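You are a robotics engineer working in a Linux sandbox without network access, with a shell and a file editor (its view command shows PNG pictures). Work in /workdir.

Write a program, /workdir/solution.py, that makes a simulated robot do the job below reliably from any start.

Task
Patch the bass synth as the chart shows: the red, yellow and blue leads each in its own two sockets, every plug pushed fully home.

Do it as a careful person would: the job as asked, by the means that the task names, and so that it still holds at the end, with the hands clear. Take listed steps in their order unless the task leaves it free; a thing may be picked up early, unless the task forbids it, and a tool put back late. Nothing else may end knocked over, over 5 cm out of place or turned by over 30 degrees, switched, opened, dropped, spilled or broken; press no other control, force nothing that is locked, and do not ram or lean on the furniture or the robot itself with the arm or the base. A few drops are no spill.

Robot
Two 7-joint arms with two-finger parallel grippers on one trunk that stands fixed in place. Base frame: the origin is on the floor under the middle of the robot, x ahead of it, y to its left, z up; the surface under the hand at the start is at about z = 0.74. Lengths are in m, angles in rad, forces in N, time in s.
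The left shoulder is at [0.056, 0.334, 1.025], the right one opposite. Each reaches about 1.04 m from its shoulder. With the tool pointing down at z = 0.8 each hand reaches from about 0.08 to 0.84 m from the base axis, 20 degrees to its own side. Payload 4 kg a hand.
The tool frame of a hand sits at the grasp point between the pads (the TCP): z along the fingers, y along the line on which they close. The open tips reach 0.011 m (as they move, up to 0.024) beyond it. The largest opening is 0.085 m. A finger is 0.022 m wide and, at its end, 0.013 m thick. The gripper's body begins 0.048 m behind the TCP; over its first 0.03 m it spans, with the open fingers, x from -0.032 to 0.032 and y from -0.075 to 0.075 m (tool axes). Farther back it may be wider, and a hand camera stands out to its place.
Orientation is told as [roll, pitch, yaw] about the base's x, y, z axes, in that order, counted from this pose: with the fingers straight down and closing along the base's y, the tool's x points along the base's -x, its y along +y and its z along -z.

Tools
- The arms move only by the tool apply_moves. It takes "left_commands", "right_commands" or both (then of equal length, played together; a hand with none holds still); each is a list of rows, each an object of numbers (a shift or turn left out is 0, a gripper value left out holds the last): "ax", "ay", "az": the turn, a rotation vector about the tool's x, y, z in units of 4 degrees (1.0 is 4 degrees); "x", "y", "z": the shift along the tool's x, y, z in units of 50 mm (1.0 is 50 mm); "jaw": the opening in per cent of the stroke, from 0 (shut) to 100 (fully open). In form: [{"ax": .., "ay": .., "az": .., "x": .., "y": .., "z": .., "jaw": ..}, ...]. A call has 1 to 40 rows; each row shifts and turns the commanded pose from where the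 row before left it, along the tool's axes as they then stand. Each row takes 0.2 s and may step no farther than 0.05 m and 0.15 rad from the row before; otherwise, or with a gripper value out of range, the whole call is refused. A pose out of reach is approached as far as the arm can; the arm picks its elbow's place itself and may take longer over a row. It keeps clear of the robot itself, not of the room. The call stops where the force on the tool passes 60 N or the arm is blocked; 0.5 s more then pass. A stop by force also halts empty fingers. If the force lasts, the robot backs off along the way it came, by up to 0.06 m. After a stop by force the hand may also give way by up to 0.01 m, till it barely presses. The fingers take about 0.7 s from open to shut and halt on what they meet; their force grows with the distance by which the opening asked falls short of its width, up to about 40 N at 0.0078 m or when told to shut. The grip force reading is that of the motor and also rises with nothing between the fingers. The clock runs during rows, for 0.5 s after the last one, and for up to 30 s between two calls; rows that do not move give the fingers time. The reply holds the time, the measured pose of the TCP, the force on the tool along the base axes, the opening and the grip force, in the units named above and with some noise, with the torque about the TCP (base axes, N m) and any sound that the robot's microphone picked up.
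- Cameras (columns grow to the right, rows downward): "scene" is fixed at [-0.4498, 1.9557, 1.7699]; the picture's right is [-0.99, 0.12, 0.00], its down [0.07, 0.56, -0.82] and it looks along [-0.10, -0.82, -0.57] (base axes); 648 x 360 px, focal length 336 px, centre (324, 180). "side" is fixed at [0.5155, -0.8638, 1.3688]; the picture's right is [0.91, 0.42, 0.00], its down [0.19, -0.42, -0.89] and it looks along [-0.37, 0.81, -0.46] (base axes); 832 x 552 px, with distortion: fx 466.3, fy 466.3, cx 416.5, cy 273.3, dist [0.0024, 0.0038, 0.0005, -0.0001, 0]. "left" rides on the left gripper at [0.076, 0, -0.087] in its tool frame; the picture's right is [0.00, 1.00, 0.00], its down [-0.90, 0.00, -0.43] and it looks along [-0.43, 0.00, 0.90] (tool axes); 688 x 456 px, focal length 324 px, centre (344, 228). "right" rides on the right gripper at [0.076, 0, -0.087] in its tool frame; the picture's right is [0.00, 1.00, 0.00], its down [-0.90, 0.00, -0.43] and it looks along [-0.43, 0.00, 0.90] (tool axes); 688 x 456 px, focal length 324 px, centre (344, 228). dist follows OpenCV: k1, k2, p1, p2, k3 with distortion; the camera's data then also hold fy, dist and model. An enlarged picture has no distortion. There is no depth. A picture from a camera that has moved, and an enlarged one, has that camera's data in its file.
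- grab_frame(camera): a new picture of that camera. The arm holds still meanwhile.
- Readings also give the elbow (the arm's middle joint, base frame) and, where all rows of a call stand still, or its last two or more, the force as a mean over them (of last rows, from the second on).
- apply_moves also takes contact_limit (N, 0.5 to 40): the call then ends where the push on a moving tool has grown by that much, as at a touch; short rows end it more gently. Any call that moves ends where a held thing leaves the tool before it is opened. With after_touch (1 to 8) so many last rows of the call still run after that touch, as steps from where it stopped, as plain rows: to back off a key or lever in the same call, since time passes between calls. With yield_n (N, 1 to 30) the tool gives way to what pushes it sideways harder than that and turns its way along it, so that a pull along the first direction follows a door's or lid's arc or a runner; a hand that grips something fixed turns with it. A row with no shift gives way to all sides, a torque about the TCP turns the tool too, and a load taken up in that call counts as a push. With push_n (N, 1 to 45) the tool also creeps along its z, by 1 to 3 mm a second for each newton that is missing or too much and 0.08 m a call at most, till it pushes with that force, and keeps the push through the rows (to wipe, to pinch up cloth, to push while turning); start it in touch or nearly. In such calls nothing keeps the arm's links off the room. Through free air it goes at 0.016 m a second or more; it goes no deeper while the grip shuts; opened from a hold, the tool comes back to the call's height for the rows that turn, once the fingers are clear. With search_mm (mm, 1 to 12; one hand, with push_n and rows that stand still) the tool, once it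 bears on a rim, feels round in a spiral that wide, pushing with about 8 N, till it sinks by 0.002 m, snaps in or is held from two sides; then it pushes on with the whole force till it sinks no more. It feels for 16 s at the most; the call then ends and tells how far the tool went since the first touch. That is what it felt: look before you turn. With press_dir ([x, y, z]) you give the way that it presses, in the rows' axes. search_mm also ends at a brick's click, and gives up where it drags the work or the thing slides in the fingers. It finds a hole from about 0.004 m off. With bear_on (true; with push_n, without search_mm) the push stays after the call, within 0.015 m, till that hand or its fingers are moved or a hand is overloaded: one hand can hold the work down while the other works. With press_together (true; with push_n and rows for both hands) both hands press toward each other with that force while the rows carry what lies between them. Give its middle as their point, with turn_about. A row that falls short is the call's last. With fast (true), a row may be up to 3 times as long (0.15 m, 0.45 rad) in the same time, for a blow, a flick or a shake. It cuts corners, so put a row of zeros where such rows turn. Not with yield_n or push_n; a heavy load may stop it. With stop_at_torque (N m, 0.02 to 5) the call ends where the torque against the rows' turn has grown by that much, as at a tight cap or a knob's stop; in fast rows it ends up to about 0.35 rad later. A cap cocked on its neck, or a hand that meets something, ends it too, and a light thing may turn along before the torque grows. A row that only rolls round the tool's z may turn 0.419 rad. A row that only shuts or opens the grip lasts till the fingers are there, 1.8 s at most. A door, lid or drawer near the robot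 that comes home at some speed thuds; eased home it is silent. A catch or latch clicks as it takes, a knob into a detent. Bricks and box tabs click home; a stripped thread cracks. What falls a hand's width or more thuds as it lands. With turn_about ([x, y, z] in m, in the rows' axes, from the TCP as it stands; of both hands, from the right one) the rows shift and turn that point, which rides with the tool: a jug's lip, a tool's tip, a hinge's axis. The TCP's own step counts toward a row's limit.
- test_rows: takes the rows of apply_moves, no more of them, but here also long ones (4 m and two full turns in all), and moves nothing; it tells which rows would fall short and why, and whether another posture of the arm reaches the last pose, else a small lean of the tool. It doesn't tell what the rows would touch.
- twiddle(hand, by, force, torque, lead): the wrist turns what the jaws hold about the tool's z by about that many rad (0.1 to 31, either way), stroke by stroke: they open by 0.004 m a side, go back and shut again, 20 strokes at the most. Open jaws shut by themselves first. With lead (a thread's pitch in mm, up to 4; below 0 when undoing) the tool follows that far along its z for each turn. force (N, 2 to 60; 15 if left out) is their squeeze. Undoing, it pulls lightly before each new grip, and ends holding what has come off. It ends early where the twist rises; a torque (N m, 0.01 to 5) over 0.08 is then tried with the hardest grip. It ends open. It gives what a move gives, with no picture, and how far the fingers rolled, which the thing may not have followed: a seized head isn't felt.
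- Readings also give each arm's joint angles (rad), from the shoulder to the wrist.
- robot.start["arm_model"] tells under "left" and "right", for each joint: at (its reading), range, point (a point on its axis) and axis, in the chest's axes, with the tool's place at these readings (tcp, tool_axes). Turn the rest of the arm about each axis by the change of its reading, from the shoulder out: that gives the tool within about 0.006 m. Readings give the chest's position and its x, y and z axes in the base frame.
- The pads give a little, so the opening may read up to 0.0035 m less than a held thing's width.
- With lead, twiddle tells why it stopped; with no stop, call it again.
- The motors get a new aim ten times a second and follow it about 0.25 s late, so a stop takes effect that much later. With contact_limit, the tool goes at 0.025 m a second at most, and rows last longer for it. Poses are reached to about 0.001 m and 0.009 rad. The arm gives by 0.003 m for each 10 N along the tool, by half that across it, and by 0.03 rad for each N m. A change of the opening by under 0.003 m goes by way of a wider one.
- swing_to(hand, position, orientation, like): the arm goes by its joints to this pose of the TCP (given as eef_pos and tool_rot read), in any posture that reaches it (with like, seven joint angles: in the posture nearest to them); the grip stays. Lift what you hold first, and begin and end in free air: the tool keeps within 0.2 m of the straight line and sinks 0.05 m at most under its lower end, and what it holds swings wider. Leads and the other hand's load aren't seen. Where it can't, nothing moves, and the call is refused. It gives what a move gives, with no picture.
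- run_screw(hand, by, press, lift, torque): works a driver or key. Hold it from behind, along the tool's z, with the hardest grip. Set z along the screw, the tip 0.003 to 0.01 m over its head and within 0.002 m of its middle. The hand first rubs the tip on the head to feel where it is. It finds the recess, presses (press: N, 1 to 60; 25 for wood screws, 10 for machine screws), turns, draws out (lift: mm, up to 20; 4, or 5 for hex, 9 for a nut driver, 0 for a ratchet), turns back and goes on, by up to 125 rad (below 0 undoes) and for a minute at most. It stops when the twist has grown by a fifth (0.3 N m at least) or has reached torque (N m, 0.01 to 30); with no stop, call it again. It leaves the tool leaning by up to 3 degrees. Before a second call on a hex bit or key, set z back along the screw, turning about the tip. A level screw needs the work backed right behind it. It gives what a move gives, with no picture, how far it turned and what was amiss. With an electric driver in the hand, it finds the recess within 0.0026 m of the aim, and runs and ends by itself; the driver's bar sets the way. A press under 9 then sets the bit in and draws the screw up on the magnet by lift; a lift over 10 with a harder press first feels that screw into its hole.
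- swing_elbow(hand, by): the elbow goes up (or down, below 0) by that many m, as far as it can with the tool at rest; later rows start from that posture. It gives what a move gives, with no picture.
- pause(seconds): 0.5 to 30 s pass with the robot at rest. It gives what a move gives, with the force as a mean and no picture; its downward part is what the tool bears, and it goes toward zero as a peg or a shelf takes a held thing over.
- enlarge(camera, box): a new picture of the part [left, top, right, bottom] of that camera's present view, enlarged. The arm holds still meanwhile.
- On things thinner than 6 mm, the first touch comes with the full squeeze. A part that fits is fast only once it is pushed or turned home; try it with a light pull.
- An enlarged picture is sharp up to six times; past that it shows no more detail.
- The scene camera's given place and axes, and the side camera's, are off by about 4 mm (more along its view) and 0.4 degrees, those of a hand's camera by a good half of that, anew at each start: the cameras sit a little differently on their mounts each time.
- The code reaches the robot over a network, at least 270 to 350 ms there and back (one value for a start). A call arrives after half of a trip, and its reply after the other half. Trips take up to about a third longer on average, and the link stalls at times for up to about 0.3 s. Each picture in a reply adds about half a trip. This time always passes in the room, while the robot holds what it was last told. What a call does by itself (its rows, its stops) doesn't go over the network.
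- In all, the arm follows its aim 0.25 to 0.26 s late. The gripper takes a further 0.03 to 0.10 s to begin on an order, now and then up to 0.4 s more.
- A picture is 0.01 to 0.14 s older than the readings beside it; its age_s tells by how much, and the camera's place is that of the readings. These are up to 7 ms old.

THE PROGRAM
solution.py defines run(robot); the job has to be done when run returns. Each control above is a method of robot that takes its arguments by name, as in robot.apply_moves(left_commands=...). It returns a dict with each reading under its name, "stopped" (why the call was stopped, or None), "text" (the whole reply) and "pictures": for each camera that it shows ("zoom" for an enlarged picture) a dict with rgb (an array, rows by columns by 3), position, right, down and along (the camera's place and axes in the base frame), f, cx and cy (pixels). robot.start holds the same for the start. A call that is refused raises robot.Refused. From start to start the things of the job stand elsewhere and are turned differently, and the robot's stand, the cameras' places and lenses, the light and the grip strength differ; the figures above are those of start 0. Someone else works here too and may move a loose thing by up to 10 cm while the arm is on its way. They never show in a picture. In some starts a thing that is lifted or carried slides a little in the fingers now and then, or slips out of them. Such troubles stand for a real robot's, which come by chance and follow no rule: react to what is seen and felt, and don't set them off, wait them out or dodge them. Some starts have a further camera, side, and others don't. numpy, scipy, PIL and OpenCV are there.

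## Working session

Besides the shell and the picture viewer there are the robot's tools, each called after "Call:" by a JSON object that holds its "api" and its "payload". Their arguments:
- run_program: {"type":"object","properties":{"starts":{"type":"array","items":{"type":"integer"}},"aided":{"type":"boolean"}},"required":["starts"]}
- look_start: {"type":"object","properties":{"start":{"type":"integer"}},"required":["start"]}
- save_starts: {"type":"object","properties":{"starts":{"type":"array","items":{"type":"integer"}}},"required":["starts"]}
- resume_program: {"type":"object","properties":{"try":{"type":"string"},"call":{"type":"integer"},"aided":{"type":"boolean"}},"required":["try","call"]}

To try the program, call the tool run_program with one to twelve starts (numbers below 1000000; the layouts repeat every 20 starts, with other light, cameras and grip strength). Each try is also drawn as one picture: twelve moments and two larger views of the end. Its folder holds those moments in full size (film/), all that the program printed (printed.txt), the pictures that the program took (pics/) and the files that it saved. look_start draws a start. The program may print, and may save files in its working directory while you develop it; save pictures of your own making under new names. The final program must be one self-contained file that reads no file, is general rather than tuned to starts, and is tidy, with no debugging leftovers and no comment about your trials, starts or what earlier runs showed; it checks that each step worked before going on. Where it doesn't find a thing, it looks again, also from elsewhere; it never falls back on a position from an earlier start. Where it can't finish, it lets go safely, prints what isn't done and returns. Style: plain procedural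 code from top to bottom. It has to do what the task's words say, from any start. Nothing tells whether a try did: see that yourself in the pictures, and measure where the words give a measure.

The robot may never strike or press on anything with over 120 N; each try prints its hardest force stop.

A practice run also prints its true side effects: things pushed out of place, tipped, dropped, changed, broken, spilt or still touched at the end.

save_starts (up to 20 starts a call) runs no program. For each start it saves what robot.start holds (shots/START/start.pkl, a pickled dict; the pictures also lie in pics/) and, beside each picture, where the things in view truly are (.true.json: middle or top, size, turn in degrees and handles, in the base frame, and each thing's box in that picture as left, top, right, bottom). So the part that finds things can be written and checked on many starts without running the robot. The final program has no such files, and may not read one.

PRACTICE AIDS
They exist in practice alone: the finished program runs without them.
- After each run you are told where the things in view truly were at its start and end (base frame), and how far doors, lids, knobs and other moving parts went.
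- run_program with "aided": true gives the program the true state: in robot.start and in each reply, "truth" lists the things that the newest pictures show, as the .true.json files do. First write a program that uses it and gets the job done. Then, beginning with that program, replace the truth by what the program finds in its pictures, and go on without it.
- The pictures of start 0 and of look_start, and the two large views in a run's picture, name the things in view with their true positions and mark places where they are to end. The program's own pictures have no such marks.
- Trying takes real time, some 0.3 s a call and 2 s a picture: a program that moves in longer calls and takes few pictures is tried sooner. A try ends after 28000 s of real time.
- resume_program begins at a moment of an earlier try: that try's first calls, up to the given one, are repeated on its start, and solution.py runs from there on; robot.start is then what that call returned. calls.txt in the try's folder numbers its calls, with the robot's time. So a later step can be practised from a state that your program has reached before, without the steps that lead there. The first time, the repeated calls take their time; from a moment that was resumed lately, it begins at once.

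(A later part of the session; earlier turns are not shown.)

Call:
{"api": "run_program", "payload": {"starts": [159,99,199,219,239,259,279,41,44,45,40,48], "aided": true}}

```text
start 159: the program ran to its end; ended at 772 s after 375 calls; force stops 0; side effects: none; picture: runs/027_start159/film.png
truly, at the start (base frame, m): patch lead middle [0.416, 0.088, 0.743]; patch plug middle [0.464, 0.258, 0.747], turned 169.0 degrees; patch plug middle [0.349, -0.075, 0.747], turned -24.0 degrees; patch lead middle [0.405, 0.041, 0.745]; patch plug middle [0.365, 0.212, 0.746], turned 14.0 degrees; patch plug middle [0.432, -0.132, 0.746], turned -175.0 degrees; patch lead middle [0.543, 0.094, 0.743]; patch plug middle [0.598, 0.262, 0.747], turned 162.0 degrees; patch plug middle [0.488, -0.073, 0.747], turned -18.0 degrees; bass synth tone knob middle [0.568, 0.05, 0.806], turned to 200.0 degrees (shut 0.0, open 300.0); bass synth tune knob middle [0.63, 0.051, 0.806], turned to 150.0 degrees (shut 0.0, open 300.0); bass synth decay knob middle [0.569, -0.012, 0.806], turned to 120.0 degrees (shut 0.0, open 300.0); bass synth rate knob middle [0.631, -0.011, 0.805], turned to 90.0 degrees (shut 0.0, open 300.0); bass synth middle [0.609, -0.077, 0.769], turned -90.0 degrees; diffuser block middle [0.412, -0.426, 0.78], turned -92.0 degrees; strap lock box middle [0.535, 0.44, 0.749], turned -86.0 degrees
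truly, at the end (base frame, m): patch lead middle [0.584, -0.086, 0.909]; patch plug middle [0.609, -0.078, 0.807], turned 90.0 degrees; patch plug middle [0.563, -0.078, 0.807], turned 8.0 degrees; patch lead middle [0.589, -0.152, 0.906]; patch plug middle [0.562, -0.118, 0.807], turned 84.0 degrees; patch plug middle [0.607, -0.201, 0.807], turned 91.0 degrees; patch lead middle [0.599, -0.132, 0.844]; patch plug middle [0.654, -0.12, 0.807], turned 146.0 degrees; patch plug middle [0.562, -0.16, 0.807], turned 49.0 degrees; diffuser block middle [0.412, -0.426, 0.78], turned -92.0 degrees; diffuser block middle [0.484, -0.427, 0.78], turned -92.0 degrees; diffuser block middle [0.34, -0.427, 0.78], turned -86.0 degrees; diffuser block middle [0.556, -0.425, 0.78], turned -93.0 degrees; demo tin middle [0.445, 0.44, 0.748], turned -90.0 degrees; harmonica box middle [0.36, 0.44, 0.751], turned -93.0 degrees; strap lock box middle [0.535, 0.44, 0.749], turned -86.0 degrees
truly, parts that move: bass synth tone knob turns from 0 (shut) to 300 (open) degrees: 200 at the start, 200 to 200 on the way, 200 at the end; bass synth tune knob turns from 0 (shut) to 300 (open) degrees: 150 at the start, 150 to 150 on the way, 150 at the end; bass synth decay knob turns from 0 (shut) to 300 (open) degrees: 120 at the start, 120 to 120 on the way, 120 at the end; bass synth rate knob turns from 0 (shut) to 300 (open) degrees: 90 at the start, 90 to 90 on the way, 90 at the end
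All three leads are patched.

start 99: the program ran to its end; ended at 763 s after 374 calls; force stops 0; side effects: none; picture: runs/027_start99/film.png
truly, at the start (base frame, m): patch lead middle [0.416, 0.088, 0.743]; patch plug middle [0.464, 0.258, 0.747], turned 169.0 degrees; patch plug middle [0.349, -0.075, 0.747], turned -24.0 degrees; patch lead middle [0.405, 0.041, 0.745]; patch plug middle [0.365, 0.212, 0.746], turned 14.0 degrees; patch plug middle [0.432, -0.132, 0.746], turned -175.0 degrees; patch lead middle [0.543, 0.094, 0.743]; patch plug middle [0.598, 0.262, 0.747], turned 162.0 degrees; patch plug middle [0.488, -0.073, 0.747], turned -18.0 degrees; bass synth tone knob middle [0.568, 0.05, 0.806], turned to 200.0 degrees (shut 0.0, open 300.0); bass synth tune knob middle [0.63, 0.051, 0.806], turned to 150.0 degrees (shut 0.0, open 300.0); bass synth decay knob middle [0.569, -0.012, 0.806], turned to 120.0 degrees (shut 0.0, open 300.0); bass synth rate knob middle [0.631, -0.011, 0.805], turned to 90.0 degrees (shut 0.0, open 300.0); diffuser block middle [0.484, -0.427, 0.78], turned -92.0 degrees; diffuser block middle [0.412, -0.426, 0.78], turned -92.0 degrees; diffuser block middle [0.556, -0.425, 0.78], turned -93.0 degrees
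truly, at the end (base frame, m): patch lead middle [0.587, -0.087, 0.909]; patch plug middle [0.612, -0.077, 0.807], turned 101.0 degrees; patch plug middle [0.566, -0.075, 0.807], turned -3.0 degrees; patch lead middle [0.59, -0.15, 0.906]; patch plug middle [0.565, -0.116, 0.807], turned 85.0 degrees; patch plug middle [0.608, -0.2, 0.807], turned 89.0 degrees; patch lead middle [0.6, -0.133, 0.844]; patch plug middle [0.657, -0.12, 0.807], turned 146.0 degrees; patch plug middle [0.563, -0.157, 0.807], turned 60.0 degrees; diffuser block middle [0.412, -0.426, 0.78], turned -92.0 degrees; diffuser block middle [0.484, -0.427, 0.78], turned -92.0 degrees; diffuser block middle [0.34, -0.427, 0.78], turned -86.0 degrees; diffuser block middle [0.556, -0.425, 0.78], turned -93.0 degrees; demo tin middle [0.445, 0.44, 0.748], turned -90.0 degrees; harmonica box middle [0.36, 0.44, 0.751], turned -93.0 degrees; diffuser block middle [0.412, -0.505, 0.755], turned -90.0 degrees
truly, parts that move: bass synth tone knob turns from 0 (shut) to 300 (open) degrees: 200 at the start, 200 to 200 on the way, 200 at the end; bass synth tune knob turns from 0 (shut) to 300 (open) degrees: 150 at the start, 150 to 150 on the way, 150 at the end; bass synth decay knob turns from 0 (shut) to 300 (open) degrees: 120 at the start, 120 to 120 on the way, 120 at the end; bass synth rate knob turns from 0 (shut) to 300 (open) degrees: 90 at the start, 90 to 90 on the way, 90 at the end
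All three leads are patched.

start 199: the program ran to its end; ended at 791 s after 389 calls; force stops 0; side effects: none; picture: runs/027_start199/film.png
truly, at the start (base frame, m): patch lead middle [0.416, 0.088, 0.743]; patch plug middle [0.464, 0.258, 0.747], turned 169.0 degrees; patch plug middle [0.349, -0.075, 0.747], turned -24.0 degrees; patch lead middle [0.405, 0.041, 0.745]; patch plug middle [0.365, 0.212, 0.746], turned 14.0 degrees; patch plug middle [0.432, -0.132, 0.746], turned -175.0 degrees; patch lead middle [0.543, 0.094, 0.743]; patch plug middle [0.598, 0.262, 0.747], turned 162.0 degrees; patch plug middle [0.488, -0.073, 0.747], turned -18.0 degrees; bass synth tone knob middle [0.568, 0.05, 0.806], turned to 200.0 degrees (shut 0.0, open 300.0); bass synth decay knob middle [0.569, -0.012, 0.806], turned to 120.0 degrees (shut 0.0, open 300.0); bass synth tune knob middle [0.63, 0.051, 0.806], turned to 150.0 degrees (shut 0.0, open 300.0); bass synth middle [0.609, -0.077, 0.769], turned -90.0 degrees; bass synth rate knob middle [0.631, -0.011, 0.805], turned to 90.0 degrees (shut 0.0, open 300.0); diffuser block middle [0.412, -0.426, 0.78], turned -92.0 degrees; diffuser block middle [0.484, -0.427, 0.78], turned -92.0 degrees
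truly, at the end (base frame, m): patch lead middle [0.58, -0.087, 0.909]; patch plug middle [0.605, -0.08, 0.807], turned 100.0 degrees; patch plug middle [0.559, -0.08, 0.807], turned 15.0 degrees; patch lead middle [0.587, -0.154, 0.906]; patch plug middle [0.559, -0.121, 0.807], turned 86.0 degrees; patch plug middle [0.606, -0.203, 0.807], turned 91.0 degrees; patch lead middle [0.598, -0.134, 0.847]; patch plug middle [0.651, -0.12, 0.807], turned 153.0 degrees; patch plug middle [0.56, -0.163, 0.807], turned 59.0 degrees; diffuser block middle [0.412, -0.426, 0.78], turned -92.0 degrees; diffuser block middle [0.484, -0.427, 0.78], turned -92.0 degrees; diffuser block middle [0.34, -0.427, 0.78], turned -86.0 degrees; diffuser block middle [0.556, -0.425, 0.78], turned -93.0 degrees; demo tin middle [0.445, 0.44, 0.748], turned -90.0 degrees; harmonica box middle [0.36, 0.44, 0.751], turned -93.0 degrees; diffuser block middle [0.412, -0.505, 0.755], turned -90.0 degrees
truly, parts that move: bass synth tone knob turns from 0 (shut) to 300 (open) degrees: 200 at the start, 200 to 200 on the way, 200 at the end; bass synth decay knob turns from 0 (shut) to 300 (open) degrees: 120 at the start, 120 to 120 on the way, 120 at the end; bass synth tune knob turns from 0 (shut) to 300 (open) degrees: 150 at the start, 150 to 150 on the way, 150 at the end; bass synth rate knob turns from 0 (shut) to 300 (open) degrees: 90 at the start, 90 to 90 on the way, 90 at the end
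All three leads are patched.

start 219: the program ran to its end; ended at 987 s after 475 calls; force stops 0; side effects: none; picture: runs/027_start219/film.png
truly, at the start (base frame, m): patch lead middle [0.416, 0.088, 0.743]; patch plug middle [0.464, 0.258, 0.747], turned 169.0 degrees; patch plug middle [0.349, -0.075, 0.747], turned -24.0 degrees; patch lead middle [0.405, 0.041, 0.745]; patch plug middle [0.365, 0.212, 0.746], turned 14.0 degrees; patch plug middle [0.432, -0.132, 0.746], turned -175.0 degrees; patch lead middle [0.543, 0.094, 0.743]; patch plug middle [0.598, 0.262, 0.747], turned 162.0 degrees; patch plug middle [0.488, -0.073, 0.747], turned -18.0 degrees; bass synth tone knob middle [0.568, 0.05, 0.806], turned to 200.0 degrees (shut 0.0, open 300.0); bass synth tune knob middle [0.63, 0.051, 0.806], turned to 150.0 degrees (shut 0.0, open 300.0); bass synth decay knob middle [0.569, -0.012, 0.806], turned to 120.0 degrees (shut 0.0, open 300.0); bass synth rate knob middle [0.631, -0.011, 0.805], turned to 90.0 degrees (shut 0.0, open 300.0); diffuser block middle [0.484, -0.427, 0.78], turned -92.0 degrees; diffuser block middle [0.556, -0.425, 0.78], turned -93.0 degrees; bass synth middle [0.609, -0.077, 0.769], turned -90.0 degrees
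truly, at the end (base frame, m): patch lead middle [0.58, -0.095, 0.907]; patch plug middle [0.609, -0.079, 0.807], turned 94.0 degrees; patch plug middle [0.562, -0.079, 0.807], turned -36.0 degrees; patch lead middle [0.59, -0.153, 0.906]; patch plug middle [0.562, -0.12, 0.807], turned 87.0 degrees; patch plug middle [0.609, -0.202, 0.807], turned 90.0 degrees; patch lead middle [0.595, -0.122, 0.845]; patch plug middle [0.654, -0.12, 0.807], turned 141.0 degrees; patch plug middle [0.562, -0.161, 0.807], turned 58.0 degrees; diffuser block middle [0.412, -0.426, 0.78], turned -92.0 degrees; diffuser block middle [0.484, -0.427, 0.78], turned -92.0 degrees; diffuser block middle [0.34, -0.427, 0.78], turned -86.0 degrees; demo tin middle [0.445, 0.44, 0.748], turned -90.0 degrees; diffuser block middle [0.556, -0.425, 0.78], turned -93.0 degrees; harmonica box middle [0.36, 0.44, 0.751], turned -93.0 degrees; strap lock box middle [0.535, 0.44, 0.749], turned -86.0 degrees
truly, parts that move: bass synth tone knob turns from 0 (shut) to 300 (open) degrees: 200 at the start, 200 to 200 on the way, 200 at the end; bass synth tune knob turns from 0 (shut) to 300 (open) degrees: 150 at the start, 150 to 150 on the way, 150 at the end; bass synth decay knob turns from 0 (shut) to 300 (open) degrees: 120 at the start, 120 to 120 on the way, 120 at the end; bass synth rate knob turns from 0 (shut) to 300 (open) degrees: 90 at the start, 90 to 90 on the way, 90 at the end
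All three leads are patched.

start 239: the program ran to its end; ended at 772 s after 370 calls; force stops 0; side effects: none; picture: runs/027_start239/film.png
truly, at the start (base frame, m): patch lead middle [0.416, 0.088, 0.743]; patch plug middle [0.464, 0.258, 0.747], turned 169.0 degrees; patch plug middle [0.349, -0.075, 0.747], turned -24.0 degrees; patch lead middle [0.405, 0.041, 0.745]; patch plug middle [0.365, 0.212, 0.746], turned 14.0 degrees; patch plug middle [0.432, -0.132, 0.746], turned -175.0 degrees; patch lead middle [0.543, 0.094, 0.743]; patch plug middle [0.598, 0.262, 0.747], turned 162.0 degrees; patch plug middle [0.488, -0.073, 0.747], turned -18.0 degrees; bass synth decay knob middle [0.569, -0.012, 0.806], turned to 120.0 degrees (shut 0.0, open 300.0); bass synth tone knob middle [0.568, 0.05, 0.806], turned to 200.0 degrees (shut 0.0, open 300.0); bass synth middle [0.609, -0.078, 0.769], turned -90.0 degrees; bass synth rate knob middle [0.631, -0.012, 0.805], turned to 90.0 degrees (shut 0.0, open 300.0); bass synth tune knob middle [0.63, 0.05, 0.806], turned to 150.0 degrees (shut 0.0, open 300.0); diffuser block middle [0.484, -0.427, 0.78], turned -92.0 degrees; diffuser block middle [0.556, -0.425, 0.78], turned -93.0 degrees
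truly, at the end (base frame, m): patch lead middle [0.581, -0.093, 0.908]; patch plug middle [0.607, -0.079, 0.807], turned 81.0 degrees; patch plug middle [0.561, -0.079, 0.807], turned -17.0 degrees; patch lead middle [0.588, -0.154, 0.906]; patch plug middle [0.561, -0.12, 0.807], turned 82.0 degrees; patch plug middle [0.607, -0.202, 0.807], turned 92.0 degrees; patch lead middle [0.598, -0.126, 0.843]; patch plug middle [0.653, -0.12, 0.807], turned 163.0 degrees; patch plug middle [0.561, -0.161, 0.807], turned 47.0 degrees; diffuser block middle [0.412, -0.426, 0.78], turned -92.0 degrees; diffuser block middle [0.484, -0.427, 0.78], turned -92.0 degrees; diffuser block middle [0.34, -0.427, 0.78], turned -86.0 degrees; diffuser block middle [0.556, -0.425, 0.78], turned -93.0 degrees; demo tin middle [0.445, 0.44, 0.748], turned -90.0 degrees; harmonica box middle [0.36, 0.44, 0.751], turned -93.0 degrees; diffuser block middle [0.412, -0.506, 0.755], turned -90.0 degrees
truly, parts that move: bass synth decay knob turns from 0 (shut) to 300 (open) degrees: 120 at the start, 120 to 120 on the way, 120 at the end; bass synth tone knob turns from 0 (shut) to 300 (open) degrees: 200 at the start, 200 to 200 on the way, 200 at the end; bass synth rate knob turns from 0 (shut) to 300 (open) degrees: 90 at the start, 90 to 90 on the way, 90 at the end; bass synth tune knob turns from 0 (shut) to 300 (open) degrees: 150 at the start, 150 to 150 on the way, 150 at the end
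All three leads are patched.

start 259: the program ran to its end; ended at 792 s after 401 calls; force stops 0; side effects: none; picture: runs/027_start259/film.png
truly, at the start (base frame, m): patch lead middle [0.416, 0.088, 0.743]; patch plug middle [0.464, 0.258, 0.747], turned 169.0 degrees; patch plug middle [0.349, -0.075, 0.747], turned -24.0 degrees; patch lead middle [0.405, 0.041, 0.745]; patch plug middle [0.365, 0.212, 0.746], turned 14.0 degrees; patch plug middle [0.432, -0.132, 0.746], turned -175.0 degrees; patch lead middle [0.543, 0.094, 0.743]; patch plug middle [0.598, 0.262, 0.747], turned 162.0 degrees; patch plug middle [0.488, -0.073, 0.747], turned -18.0 degrees; bass synth tone knob middle [0.568, 0.05, 0.806], turned to 200.0 degrees (shut 0.0, open 300.0); bass synth decay knob middle [0.569, -0.012, 0.806], turned to 120.0 degrees (shut 0.0, open 300.0); bass synth tune knob middle [0.63, 0.05, 0.806], turned to 150.0 degrees (shut 0.0, open 300.0); bass synth rate knob middle [0.631, -0.012, 0.805], turned to 90.0 degrees (shut 0.0, open 300.0); bass synth middle [0.609, -0.078, 0.769], turned -90.0 degrees; diffuser block middle [0.412, -0.426, 0.78], turned -92.0 degrees; diffuser block middle [0.484, -0.427, 0.78], turned -92.0 degrees
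truly, at the end (base frame, m): patch lead middle [0.585, -0.097, 0.908]; patch plug middle [0.612, -0.081, 0.807], turned 90.0 degrees; patch plug middle [0.566, -0.083, 0.807], turned -22.0 degrees; patch lead middle [0.6, -0.154, 0.904]; patch plug middle [0.568, -0.124, 0.807], turned 85.0 degrees; patch plug middle [0.617, -0.204, 0.807], turned 90.0 degrees; patch lead middle [0.612, -0.125, 0.859]; patch plug middle [0.66, -0.121, 0.807], turned 159.0 degrees; patch plug middle [0.569, -0.165, 0.807], turned 35.0 degrees; diffuser block middle [0.412, -0.426, 0.78], turned -92.0 degrees; diffuser block middle [0.484, -0.427, 0.78], turned -92.0 degrees; diffuser block middle [0.556, -0.425, 0.78], turned -93.0 degrees; demo tin middle [0.445, 0.44, 0.748], turned -90.0 degrees; harmonica box middle [0.36, 0.44, 0.751], turned -93.0 degrees; diffuser block middle [0.412, -0.506, 0.755], turned -90.0 degrees; strap lock box middle [0.535, 0.44, 0.749], turned -86.0 degrees
truly, parts that move: bass synth tone knob turns from 0 (shut) to 300 (open) degrees: 200 at the start, 200 to 200 on the way, 200 at the end; bass synth decay knob turns from 0 (shut) to 300 (open) degrees: 120 at the start, 120 to 120 on the way, 120 at the end; bass synth tune knob turns from 0 (shut) to 300 (open) degrees: 150 at the start, 150 to 150 on the way, 150 at the end; bass synth rate knob turns from 0 (shut) to 300 (open) degrees: 90 at the start, 90 to 90 on the way, 90 at the end
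blue lead: the sockets are not where they were
All three leads are patched.

start 279: the program ran to its end; ended at 742 s after 365 calls; force stops 0; side effects: none; picture: runs/027_start279/film.png
truly, at the start (base frame, m): patch lead middle [0.416, 0.088, 0.743]; patch plug middle [0.464, 0.258, 0.747], turned 169.0 degrees; patch plug middle [0.349, -0.075, 0.747], turned -24.0 degrees; patch lead middle [0.405, 0.041, 0.745]; patch plug middle [0.365, 0.212, 0.746], turned 14.0 degrees; patch plug middle [0.432, -0.132, 0.746], turned -175.0 degrees; patch lead middle [0.543, 0.094, 0.743]; patch plug middle [0.598, 0.262, 0.747], turned 162.0 degrees; patch plug middle [0.488, -0.073, 0.747], turned -18.0 degrees; diffuser block middle [0.484, -0.427, 0.78], turned -92.0 degrees; diffuser block middle [0.412, -0.426, 0.78], turned -92.0 degrees; diffuser block middle [0.556, -0.425, 0.78], turned -93.0 degrees; bass synth tone knob middle [0.568, 0.05, 0.806], turned to 200.0 degrees (shut 0.0, open 300.0); diffuser block middle [0.34, -0.427, 0.78], turned -86.0 degrees; diffuser block middle [0.628, -0.43, 0.78], turned -94.0 degrees; bass synth middle [0.609, -0.077, 0.769], turned -90.0 degrees
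truly, at the end (base frame, m): patch lead middle [0.578, -0.09, 0.909]; patch plug middle [0.603, -0.081, 0.807], turned 91.0 degrees; patch plug middle [0.557, -0.082, 0.807], turned 9.0 degrees; patch lead middle [0.587, -0.155, 0.906]; patch plug middle [0.558, -0.123, 0.807], turned 85.0 degrees; patch plug middle [0.606, -0.204, 0.807], turned 90.0 degrees; patch lead middle [0.59, -0.124, 0.849]; patch plug middle [0.65, -0.12, 0.807], turned 158.0 degrees; patch plug middle [0.559, -0.164, 0.807], turned 61.0 degrees; diffuser block middle [0.412, -0.426, 0.78], turned -92.0 degrees; diffuser block middle [0.484, -0.427, 0.78], turned -92.0 degrees; diffuser block middle [0.34, -0.427, 0.78], turned -86.0 degrees; diffuser block middle [0.556, -0.425, 0.78], turned -93.0 degrees; demo tin middle [0.445, 0.44, 0.748], turned -90.0 degrees; harmonica box middle [0.36, 0.44, 0.751], turned -93.0 degrees; diffuser block middle [0.412, -0.505, 0.755], turned -90.0 degrees
truly, parts that move: bass synth tone knob turns from 0 (shut) to 300 (open) degrees: 200 at the start, 200 to 200 on the way, 200 at the end; bass synth rate knob turns from 0 (shut) to 300 (open) degrees: 90 at the start, 90 to 90 on the way, 90 at the end; bass synth decay knob turns from 0 (shut) to 300 (open) degrees: 120 at the start, 120 to 120 on the way, 120 at the end; bass synth tune knob turns from 0 (shut) to 300 (open) degrees: 150 at the start, 150 to 150 on the way, 150 at the end
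All three leads are patched.

start 41: the program ran to its end; ended at 840 s after 354 calls; force stops 0; side effects: none; picture: runs/027_start41/film.png
truly, at the start (base frame, m): patch lead middle [0.278, -0.031, 0.743]; patch plug middle [0.268, 0.145, 0.747], turned 3.0 degrees; patch plug middle [0.289, -0.206, 0.747], turned 3.0 degrees; patch lead middle [0.33, 0.001, 0.743]; patch plug middle [0.332, 0.177, 0.747], turned -1.0 degrees; patch plug middle [0.329, -0.175, 0.747], turned -1.0 degrees; patch lead middle [0.41, -0.031, 0.743]; patch plug middle [0.418, 0.145, 0.747], turned -3.0 degrees; patch plug middle [0.402, -0.207, 0.747], turned -3.0 degrees; bass synth tone knob middle [0.529, 0.167, 0.805], turned to 200.0 degrees (shut 0.0, open 300.0); bass synth decay knob middle [0.519, 0.106, 0.805], turned to 120.0 degrees (shut 0.0, open 300.0); bass synth tune knob middle [0.59, 0.157, 0.805], turned to 150.0 degrees (shut 0.0, open 300.0); bass synth rate knob middle [0.58, 0.096, 0.805], turned to 90.0 degrees (shut 0.0, open 300.0); diffuser block middle [0.506, -0.375, 0.78], turned -93.0 degrees; diffuser block middle [0.434, -0.377, 0.78], turned -92.0 degrees; bass synth middle [0.548, 0.034, 0.769], turned -99.0 degrees
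truly, at the end (base frame, m): patch lead middle [0.518, 0.015, 0.905]; patch plug middle [0.545, 0.033, 0.807], turned 102.0 degrees; patch plug middle [0.499, 0.04, 0.807], turned 2.0 degrees; patch lead middle [0.516, -0.056, 0.906]; patch plug middle [0.493, -0.001, 0.807], turned 103.0 degrees; patch plug middle [0.526, -0.089, 0.807], turned 58.0 degrees; patch lead middle [0.538, -0.05, 0.902]; patch plug middle [0.584, -0.015, 0.807], turned 127.0 degrees; patch plug middle [0.487, -0.041, 0.807], turned 30.0 degrees; diffuser block middle [0.434, -0.377, 0.78], turned -92.0 degrees; diffuser block middle [0.362, -0.376, 0.78], turned -92.0 degrees; diffuser block middle [0.506, -0.375, 0.78], turned -93.0 degrees; diffuser block middle [0.29, -0.377, 0.78], turned -86.0 degrees; diffuser block middle [0.434, -0.46, 0.755], turned -93.0 degrees; diffuser block middle [0.578, -0.38, 0.78], turned -94.0 degrees; diffuser block middle [0.362, -0.456, 0.755], turned -90.0 degrees
truly, parts that move: bass synth tone knob turns from 0 (shut) to 300 (open) degrees: 200 at the start, 200 to 200 on the way, 200 at the end; bass synth decay knob turns from 0 (shut) to 300 (open) degrees: 120 at the start, 120 to 120 on the way, 120 at the end; bass synth tune knob turns from 0 (shut) to 300 (open) degrees: 150 at the start, 150 to 150 on the way, 150 at the end; bass synth rate knob turns from 0 (shut) to 300 (open) degrees: 90 at the start, 90 to 90 on the way, 90 at the end
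All three leads are patched.

start 44: the program ran to its end; ended at 1450 s after 682 calls; force stops 0; side effects: red patch a on the floor; red patch b on the floor; picture: runs/027_start44/film.png
truly, at the start (base frame, m): patch lead middle [0.364, 0.142, 0.743]; patch plug middle [0.394, 0.316, 0.747], turned -10.0 degrees; patch plug middle [0.333, -0.031, 0.747], turned -10.0 degrees; patch lead middle [0.371, -0.035, 0.743]; patch plug middle [0.382, 0.141, 0.747], turned -4.0 degrees; patch plug middle [0.359, -0.21, 0.747], turned -4.0 degrees; patch lead middle [0.442, 0.008, 0.743]; patch plug middle [0.447, 0.184, 0.747], turned -2.0 degrees; patch plug middle [0.437, -0.168, 0.747], turned -2.0 degrees; diffuser block middle [0.556, -0.375, 0.78], turned -93.0 degrees; diffuser block middle [0.484, -0.377, 0.78], turned -92.0 degrees; diffuser block middle [0.412, -0.376, 0.78], turned -92.0 degrees; diffuser block middle [0.628, -0.38, 0.78], turned -94.0 degrees; bass synth tone knob middle [0.537, 0.134, 0.805], turned to 200.0 degrees (shut 0.0, open 300.0); diffuser block middle [0.34, -0.377, 0.78], turned -86.0 degrees; bass synth decay knob middle [0.532, 0.072, 0.805], turned to 120.0 degrees (shut 0.0, open 300.0)
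truly, at the end (base frame, m): patch lead middle [0.255, 0.33, 0.01]; patch plug middle [0.396, 0.4, 0.007], turned -27.0 degrees; patch plug middle [0.091, 0.36, 0.007], turned 55.0 degrees; patch lead middle [0.537, -0.071, 0.907]; patch plug middle [0.514, -0.036, 0.807], turned 90.0 degrees; patch plug middle [0.553, -0.121, 0.807], turned 94.0 degrees; patch lead middle [0.555, -0.045, 0.906]; patch plug middle [0.606, -0.043, 0.807], turned 103.0 degrees; patch plug middle [0.51, -0.077, 0.807], turned 62.0 degrees; diffuser block middle [0.412, -0.376, 0.78], turned -92.0 degrees; diffuser block middle [0.484, -0.377, 0.78], turned -92.0 degrees; diffuser block middle [0.556, -0.375, 0.78], turned -93.0 degrees; diffuser block middle [0.412, -0.456, 0.755], turned -90.0 degrees; diffuser block middle [0.484, -0.46, 0.755], turned -93.0 degrees; diffuser block middle [0.34, -0.458, 0.755], turned -91.0 degrees; demo tin middle [0.445, 0.49, 0.748], turned -90.0 degrees
truly, parts that move: bass synth tone knob turns from 0 (shut) to 300 (open) degrees: 200 at the start, 200 to 200 on the way, 200 at the end; bass synth decay knob turns from 0 (shut) to 300 (open) degrees: 120 at the start, 120 to 120 on the way, 120 at the end; bass synth tune knob turns from 0 (shut) to 300 (open) degrees: 150 at the start, 150 to 150 on the way, 150 at the end; bass synth rate knob turns from 0 (shut) to 300 (open) degrees: 90 at the start, 90 to 90 on the way, 90 at the end
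red lead: the red plug could not be taken
red lead: the red plug could not be taken
red lead: no red plug can be reached
red lead: the red plug could not be taken
red lead: no red plug can be reached
red lead: the red plug could not be taken
red lead: no red plug can be reached
red lead: the red plug could not be taken
red lead: no red plug can be reached
red lead: the red plug could not be taken
red lead: no red plug can be reached
red lead: the red plug could not be taken
red lead: no red plug can be reached
red lead: the red plug could not be taken
red lead: no red plug can be reached
red lead: the red plug could not be taken
Not done: the red lead

start 45: the program ran to its end; ended at 1478 s after 605 calls; force stops 0; side effects: none; picture: runs/027_start45/film.png
truly, at the start (base frame, m): patch lead middle [0.36, -0.071, 0.743]; patch plug middle [0.358, 0.105, 0.747], turned 1.0 degrees; patch plug middle [0.363, -0.247, 0.747], turned 1.0 degrees; patch lead middle [0.503, 0.055, 0.743]; patch plug middle [0.496, 0.231, 0.747], turned 2.0 degrees; patch plug middle [0.51, -0.121, 0.747], turned 2.0 degrees; patch lead middle [0.448, 0.015, 0.743]; patch plug middle [0.446, 0.191, 0.747], turned 1.0 degrees; patch plug middle [0.451, -0.161, 0.747], turned 1.0 degrees; bass synth tone knob middle [0.584, 0.109, 0.805], turned to 200.0 degrees (shut 0.0, open 300.0); bass synth decay knob middle [0.583, 0.047, 0.805], turned to 120.0 degrees (shut 0.0, open 300.0); bass synth tune knob middle [0.646, 0.107, 0.805], turned to 150.0 degrees (shut 0.0, open 300.0); bass synth rate knob middle [0.645, 0.045, 0.805], turned to 90.0 degrees (shut 0.0, open 300.0); diffuser block middle [0.484, -0.427, 0.78], turned -92.0 degrees; diffuser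 block middle [0.412, -0.426, 0.78], turned -92.0 degrees; bass synth middle [0.621, -0.02, 0.769], turned -91.0 degrees
truly, at the end (base frame, m): patch lead middle [0.313, -0.066, 0.743]; patch plug middle [0.302, 0.11, 0.747], turned -177.0 degrees; patch plug middle [0.319, -0.241, 0.747], turned 1.0 degrees; patch lead middle [0.59, -0.099, 0.906]; patch plug middle [0.572, -0.062, 0.807], turned 66.0 degrees; patch plug middle [0.616, -0.145, 0.807], turned 116.0 degrees; patch lead middle [0.393, -0.007, 0.752]; patch plug middle [0.356, 0.074, 0.748], turned 85.0 degrees; patch plug middle [0.421, -0.142, 0.747], turned -28.0 degrees; diffuser block middle [0.412, -0.426, 0.78], turned -92.0 degrees; diffuser block middle [0.484, -0.427, 0.78], turned -92.0 degrees; diffuser block middle [0.34, -0.427, 0.78], turned -86.0 degrees; diffuser block middle [0.556, -0.425, 0.78], turned -93.0 degrees; demo tin middle [0.445, 0.44, 0.748], turned -90.0 degrees; harmonica box middle [0.36, 0.44, 0.751], turned -93.0 degrees; diffuser block middle [0.412, -0.505, 0.755], turned -90.0 degrees
truly, parts that move: bass synth tone knob turns from 0 (shut) to 300 (open) degrees: 200 at the start, 200 to 200 on the way, 200 at the end; bass synth decay knob turns from 0 (shut) to 300 (open) degrees: 120 at the start, 120 to 120 on the way, 120 at the end; bass synth tune knob turns from 0 (shut) to 300 (open) degrees: 150 at the start, 150 to 150 on the way, 150 at the end; bass synth rate knob turns from 0 (shut) to 300 (open) degrees: 90 at the start, 90 to 90 on the way, 90 at the end
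blue lead: the blue plug could not be taken
blue lead: a pose was not reached
blue lead: a pose was not reached
blue lead: something is in the way
blue lead: something is in the way
blue lead: something is in the way
blue lead: the blue plug could not be taken
blue lead: the blue plug could not be taken
blue lead: the blue plug could not be taken
blue lead: the blue plug is out of reach
blue lead: the blue plug could not be taken
blue lead: the blue plug could not be taken
blue lead: the blue plug could not be taken
blue lead: the blue plug could not be taken
blue lead: the blue plug could not be taken
Not done: the red lead, the blue lead

start 40: the program ran to its end; ended at 897 s after 367 calls; force stops 0; side effects: none; picture: runs/027_start40/film.png
truly, at the start (base frame, m): patch lead middle [0.293, 0.153, 0.743]; patch plug middle [0.258, 0.326, 0.747], turned 11.0 degrees; patch plug middle [0.328, -0.019, 0.747], turned 11.0 degrees; patch lead middle [0.349, 0.017, 0.743]; patch plug middle [0.329, 0.192, 0.747], turned 7.0 degrees; patch plug middle [0.369, -0.158, 0.747], turned 7.0 degrees; patch lead middle [0.413, 0.15, 0.743]; patch plug middle [0.439, 0.324, 0.747], turned -9.0 degrees; patch plug middle [0.386, -0.024, 0.747], turned -9.0 degrees; diffuser block middle [0.506, -0.325, 0.78], turned -93.0 degrees; bass synth tone knob middle [0.477, 0.177, 0.805], turned to 200.0 degrees (shut 0.0, open 300.0); diffuser block middle [0.578, -0.33, 0.78], turned -94.0 degrees; bass synth tune knob middle [0.539, 0.179, 0.805], turned to 150.0 degrees (shut 0.0, open 300.0); diffuser block middle [0.434, -0.327, 0.78], turned -92.0 degrees; bass synth decay knob middle [0.479, 0.115, 0.805], turned to 120.0 degrees (shut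 0.0, open 300.0); diffuser block middle [0.362, -0.326, 0.78], turned -92.0 degrees
truly, at the end (base frame, m): patch lead middle [0.491, 0.034, 0.908]; patch plug middle [0.518, 0.048, 0.807], turned 96.0 degrees; patch plug middle [0.472, 0.047, 0.807], turned -27.0 degrees; patch lead middle [0.5, -0.034, 0.906]; patch plug middle [0.473, 0.006, 0.807], turned 87.0 degrees; patch plug middle [0.521, -0.075, 0.807], turned 88.0 degrees; patch lead middle [0.512, 0.007, 0.903]; patch plug middle [0.565, 0.009, 0.807], turned -3.0 degrees; patch plug middle [0.474, -0.035, 0.807], turned 176.0 degrees; diffuser block middle [0.434, -0.327, 0.78], turned -92.0 degrees; diffuser block middle [0.362, -0.326, 0.78], turned -92.0 degrees; diffuser block middle [0.506, -0.325, 0.78], turned -93.0 degrees; diffuser block middle [0.434, -0.41, 0.755], turned -93.0 degrees; diffuser block middle [0.29, -0.327, 0.78], turned -86.0 degrees; diffuser block middle [0.362, -0.406, 0.755], turned -90.0 degrees; bass synth tone knob middle [0.477, 0.177, 0.805], turned to 200.0 degrees (shut 0.0, open 300.0)
truly, parts that move: bass synth tone knob turns from 0 (shut) to 300 (open) degrees: 200 at the start, 200 to 200 on the way, 200 at the end; bass synth tune knob turns from 0 (shut) to 300 (open) degrees: 150 at the start, 150 to 150 on the way, 150 at the end; bass synth decay knob turns from 0 (shut) to 300 (open) degrees: 120 at the start, 120 to 120 on the way, 120 at the end; bass synth rate knob turns from 0 (shut) to 300 (open) degrees: 90 at the start, 90 to 90 on the way, 90 at the end
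All three leads are patched.

start 48: the program ran to its end; ended at 952 s after 420 calls; force stops 0; side effects: none; picture: runs/027_start48/film.png
truly, at the start (base frame, m): patch lead middle [0.294, 0.021, 0.743]; patch plug middle [0.282, 0.196, 0.747], turned 4.0 degrees; patch plug middle [0.306, -0.155, 0.747], turned 4.0 degrees; patch lead middle [0.359, -0.036, 0.743]; patch plug middle [0.353, 0.14, 0.747], turned 2.0 degrees; patch plug middle [0.365, -0.211, 0.747], turned 2.0 degrees; patch lead middle [0.427, 0.021, 0.743]; patch plug middle [0.426, 0.197, 0.747], turned 0.0 degrees; patch plug middle [0.427, -0.155, 0.747], turned 0.0 degrees; bass synth tone knob middle [0.49, 0.129, 0.805], turned to 200.0 degrees (shut 0.0, open 300.0); bass synth tune knob middle [0.552, 0.132, 0.805], turned to 150.0 degrees (shut 0.0, open 300.0); bass synth decay knob middle [0.493, 0.067, 0.805], turned to 120.0 degrees (shut 0.0, open 300.0); bass synth rate knob middle [0.555, 0.07, 0.805], turned to 90.0 degrees (shut 0.0, open 300.0); diffuser block middle [0.434, -0.377, 0.78], turned -92.0 degrees; diffuser block middle [0.506, -0.375, 0.78], turned -93.0 degrees; diffuser block middle [0.362, -0.376, 0.78], turned -92.0 degrees
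truly, at the end (base frame, m): patch lead middle [0.498, -0.02, 0.904]; patch plug middle [0.534, 0.001, 0.807], turned 75.0 degrees; patch plug middle [0.488, -0.002, 0.807], turned -8.0 degrees; patch lead middle [0.501, -0.05, 0.864]; patch plug middle [0.489, -0.043, 0.807], turned 53.0 degrees; patch plug middle [0.54, -0.122, 0.807], turned 119.0 degrees; patch lead middle [0.54, -0.036, 0.9]; patch plug middle [0.582, -0.037, 0.807], turned 99.0 degrees; patch plug middle [0.492, -0.083, 0.807], turned 68.0 degrees; diffuser block middle [0.434, -0.377, 0.78], turned -92.0 degrees; diffuser block middle [0.362, -0.376, 0.78], turned -92.0 degrees; diffuser block middle [0.506, -0.375, 0.78], turned -93.0 degrees; diffuser block middle [0.29, -0.377, 0.78], turned -86.0 degrees; diffuser block middle [0.434, -0.46, 0.755], turned -93.0 degrees; diffuser block middle [0.578, -0.38, 0.78], turned -94.0 degrees; diffuser block middle [0.362, -0.456, 0.755], turned -90.0 degrees
truly, parts that move: bass synth tone knob turns from 0 (shut) to 300 (open) degrees: 200 at the start, 200 to 200 on the way, 200 at the end; bass synth tune knob turns from 0 (shut) to 300 (open) degrees: 150 at the start, 150 to 150 on the way, 150 at the end; bass synth decay knob turns from 0 (shut) to 300 (open) degrees: 120 at the start, 120 to 120 on the way, 120 at the end; bass synth rate knob turns from 0 (shut) to 300 (open) degrees: 90 at the start, 90 to 90 on the way, 90 at the end
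yellow lead: the yellow plug could not be taken
All three leads are patched.
```

```bash
cd /workdir; ls; ls dev runs | head -100; wc -l dev/core.py solution.py
```

```text
__pycache__
dev
pics
runs
shots
solution.py
start0
summ.py
dev:
brief.sh
build.sh
core.py
core_v1.py
core_v2.py
core_v3.py
core_v4.py
core_v5.py
e1.py
e2.py
e3.py
e4.py
e5.py
e6.py
e7.py
e8.py
ed.py
faults.py
final_v1.py
ft.py
hook.py
lib0.py
meas.py
mk.sh
mont.py
moved.py
off.py
ortho.py
plan.py
plug.py
resume.sh
seg.sh
sum.sh
t_col.py
t_plug.py
t_synth.py
v2p.py
vis.py
x_hang.py

runs:
002_start0
003_start0
004_start0
005_start1
006_start19
007_start14
007_start19
008_start0
009_start0
010_start0
011_start0
012_start0
013_start0
014_start0
014_start19
015_start1
015_start17
015_start2
015_start3
015_start4
015_start5
015_start6
015_start7
016_start1
016_start10
016_start11
016_start12
016_start13
016_start14
016_start15
016_start16
016_start17
016_start18
016_start8
016_start9
017_start12
017_start17
017_start20
017_start21
017_start24
017_start25
017_start26
017_start27
017_start28
017_start29
017_start30
017_start31
018_start10203
018_start1032
018_start11220
018_start12247
018_start2053
018_start3074
018_start4095
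018_start5116
018_start6137
018_start7158
018_start8179
  1375 dev/core.py
  1507 solution.py
  2882 total
```

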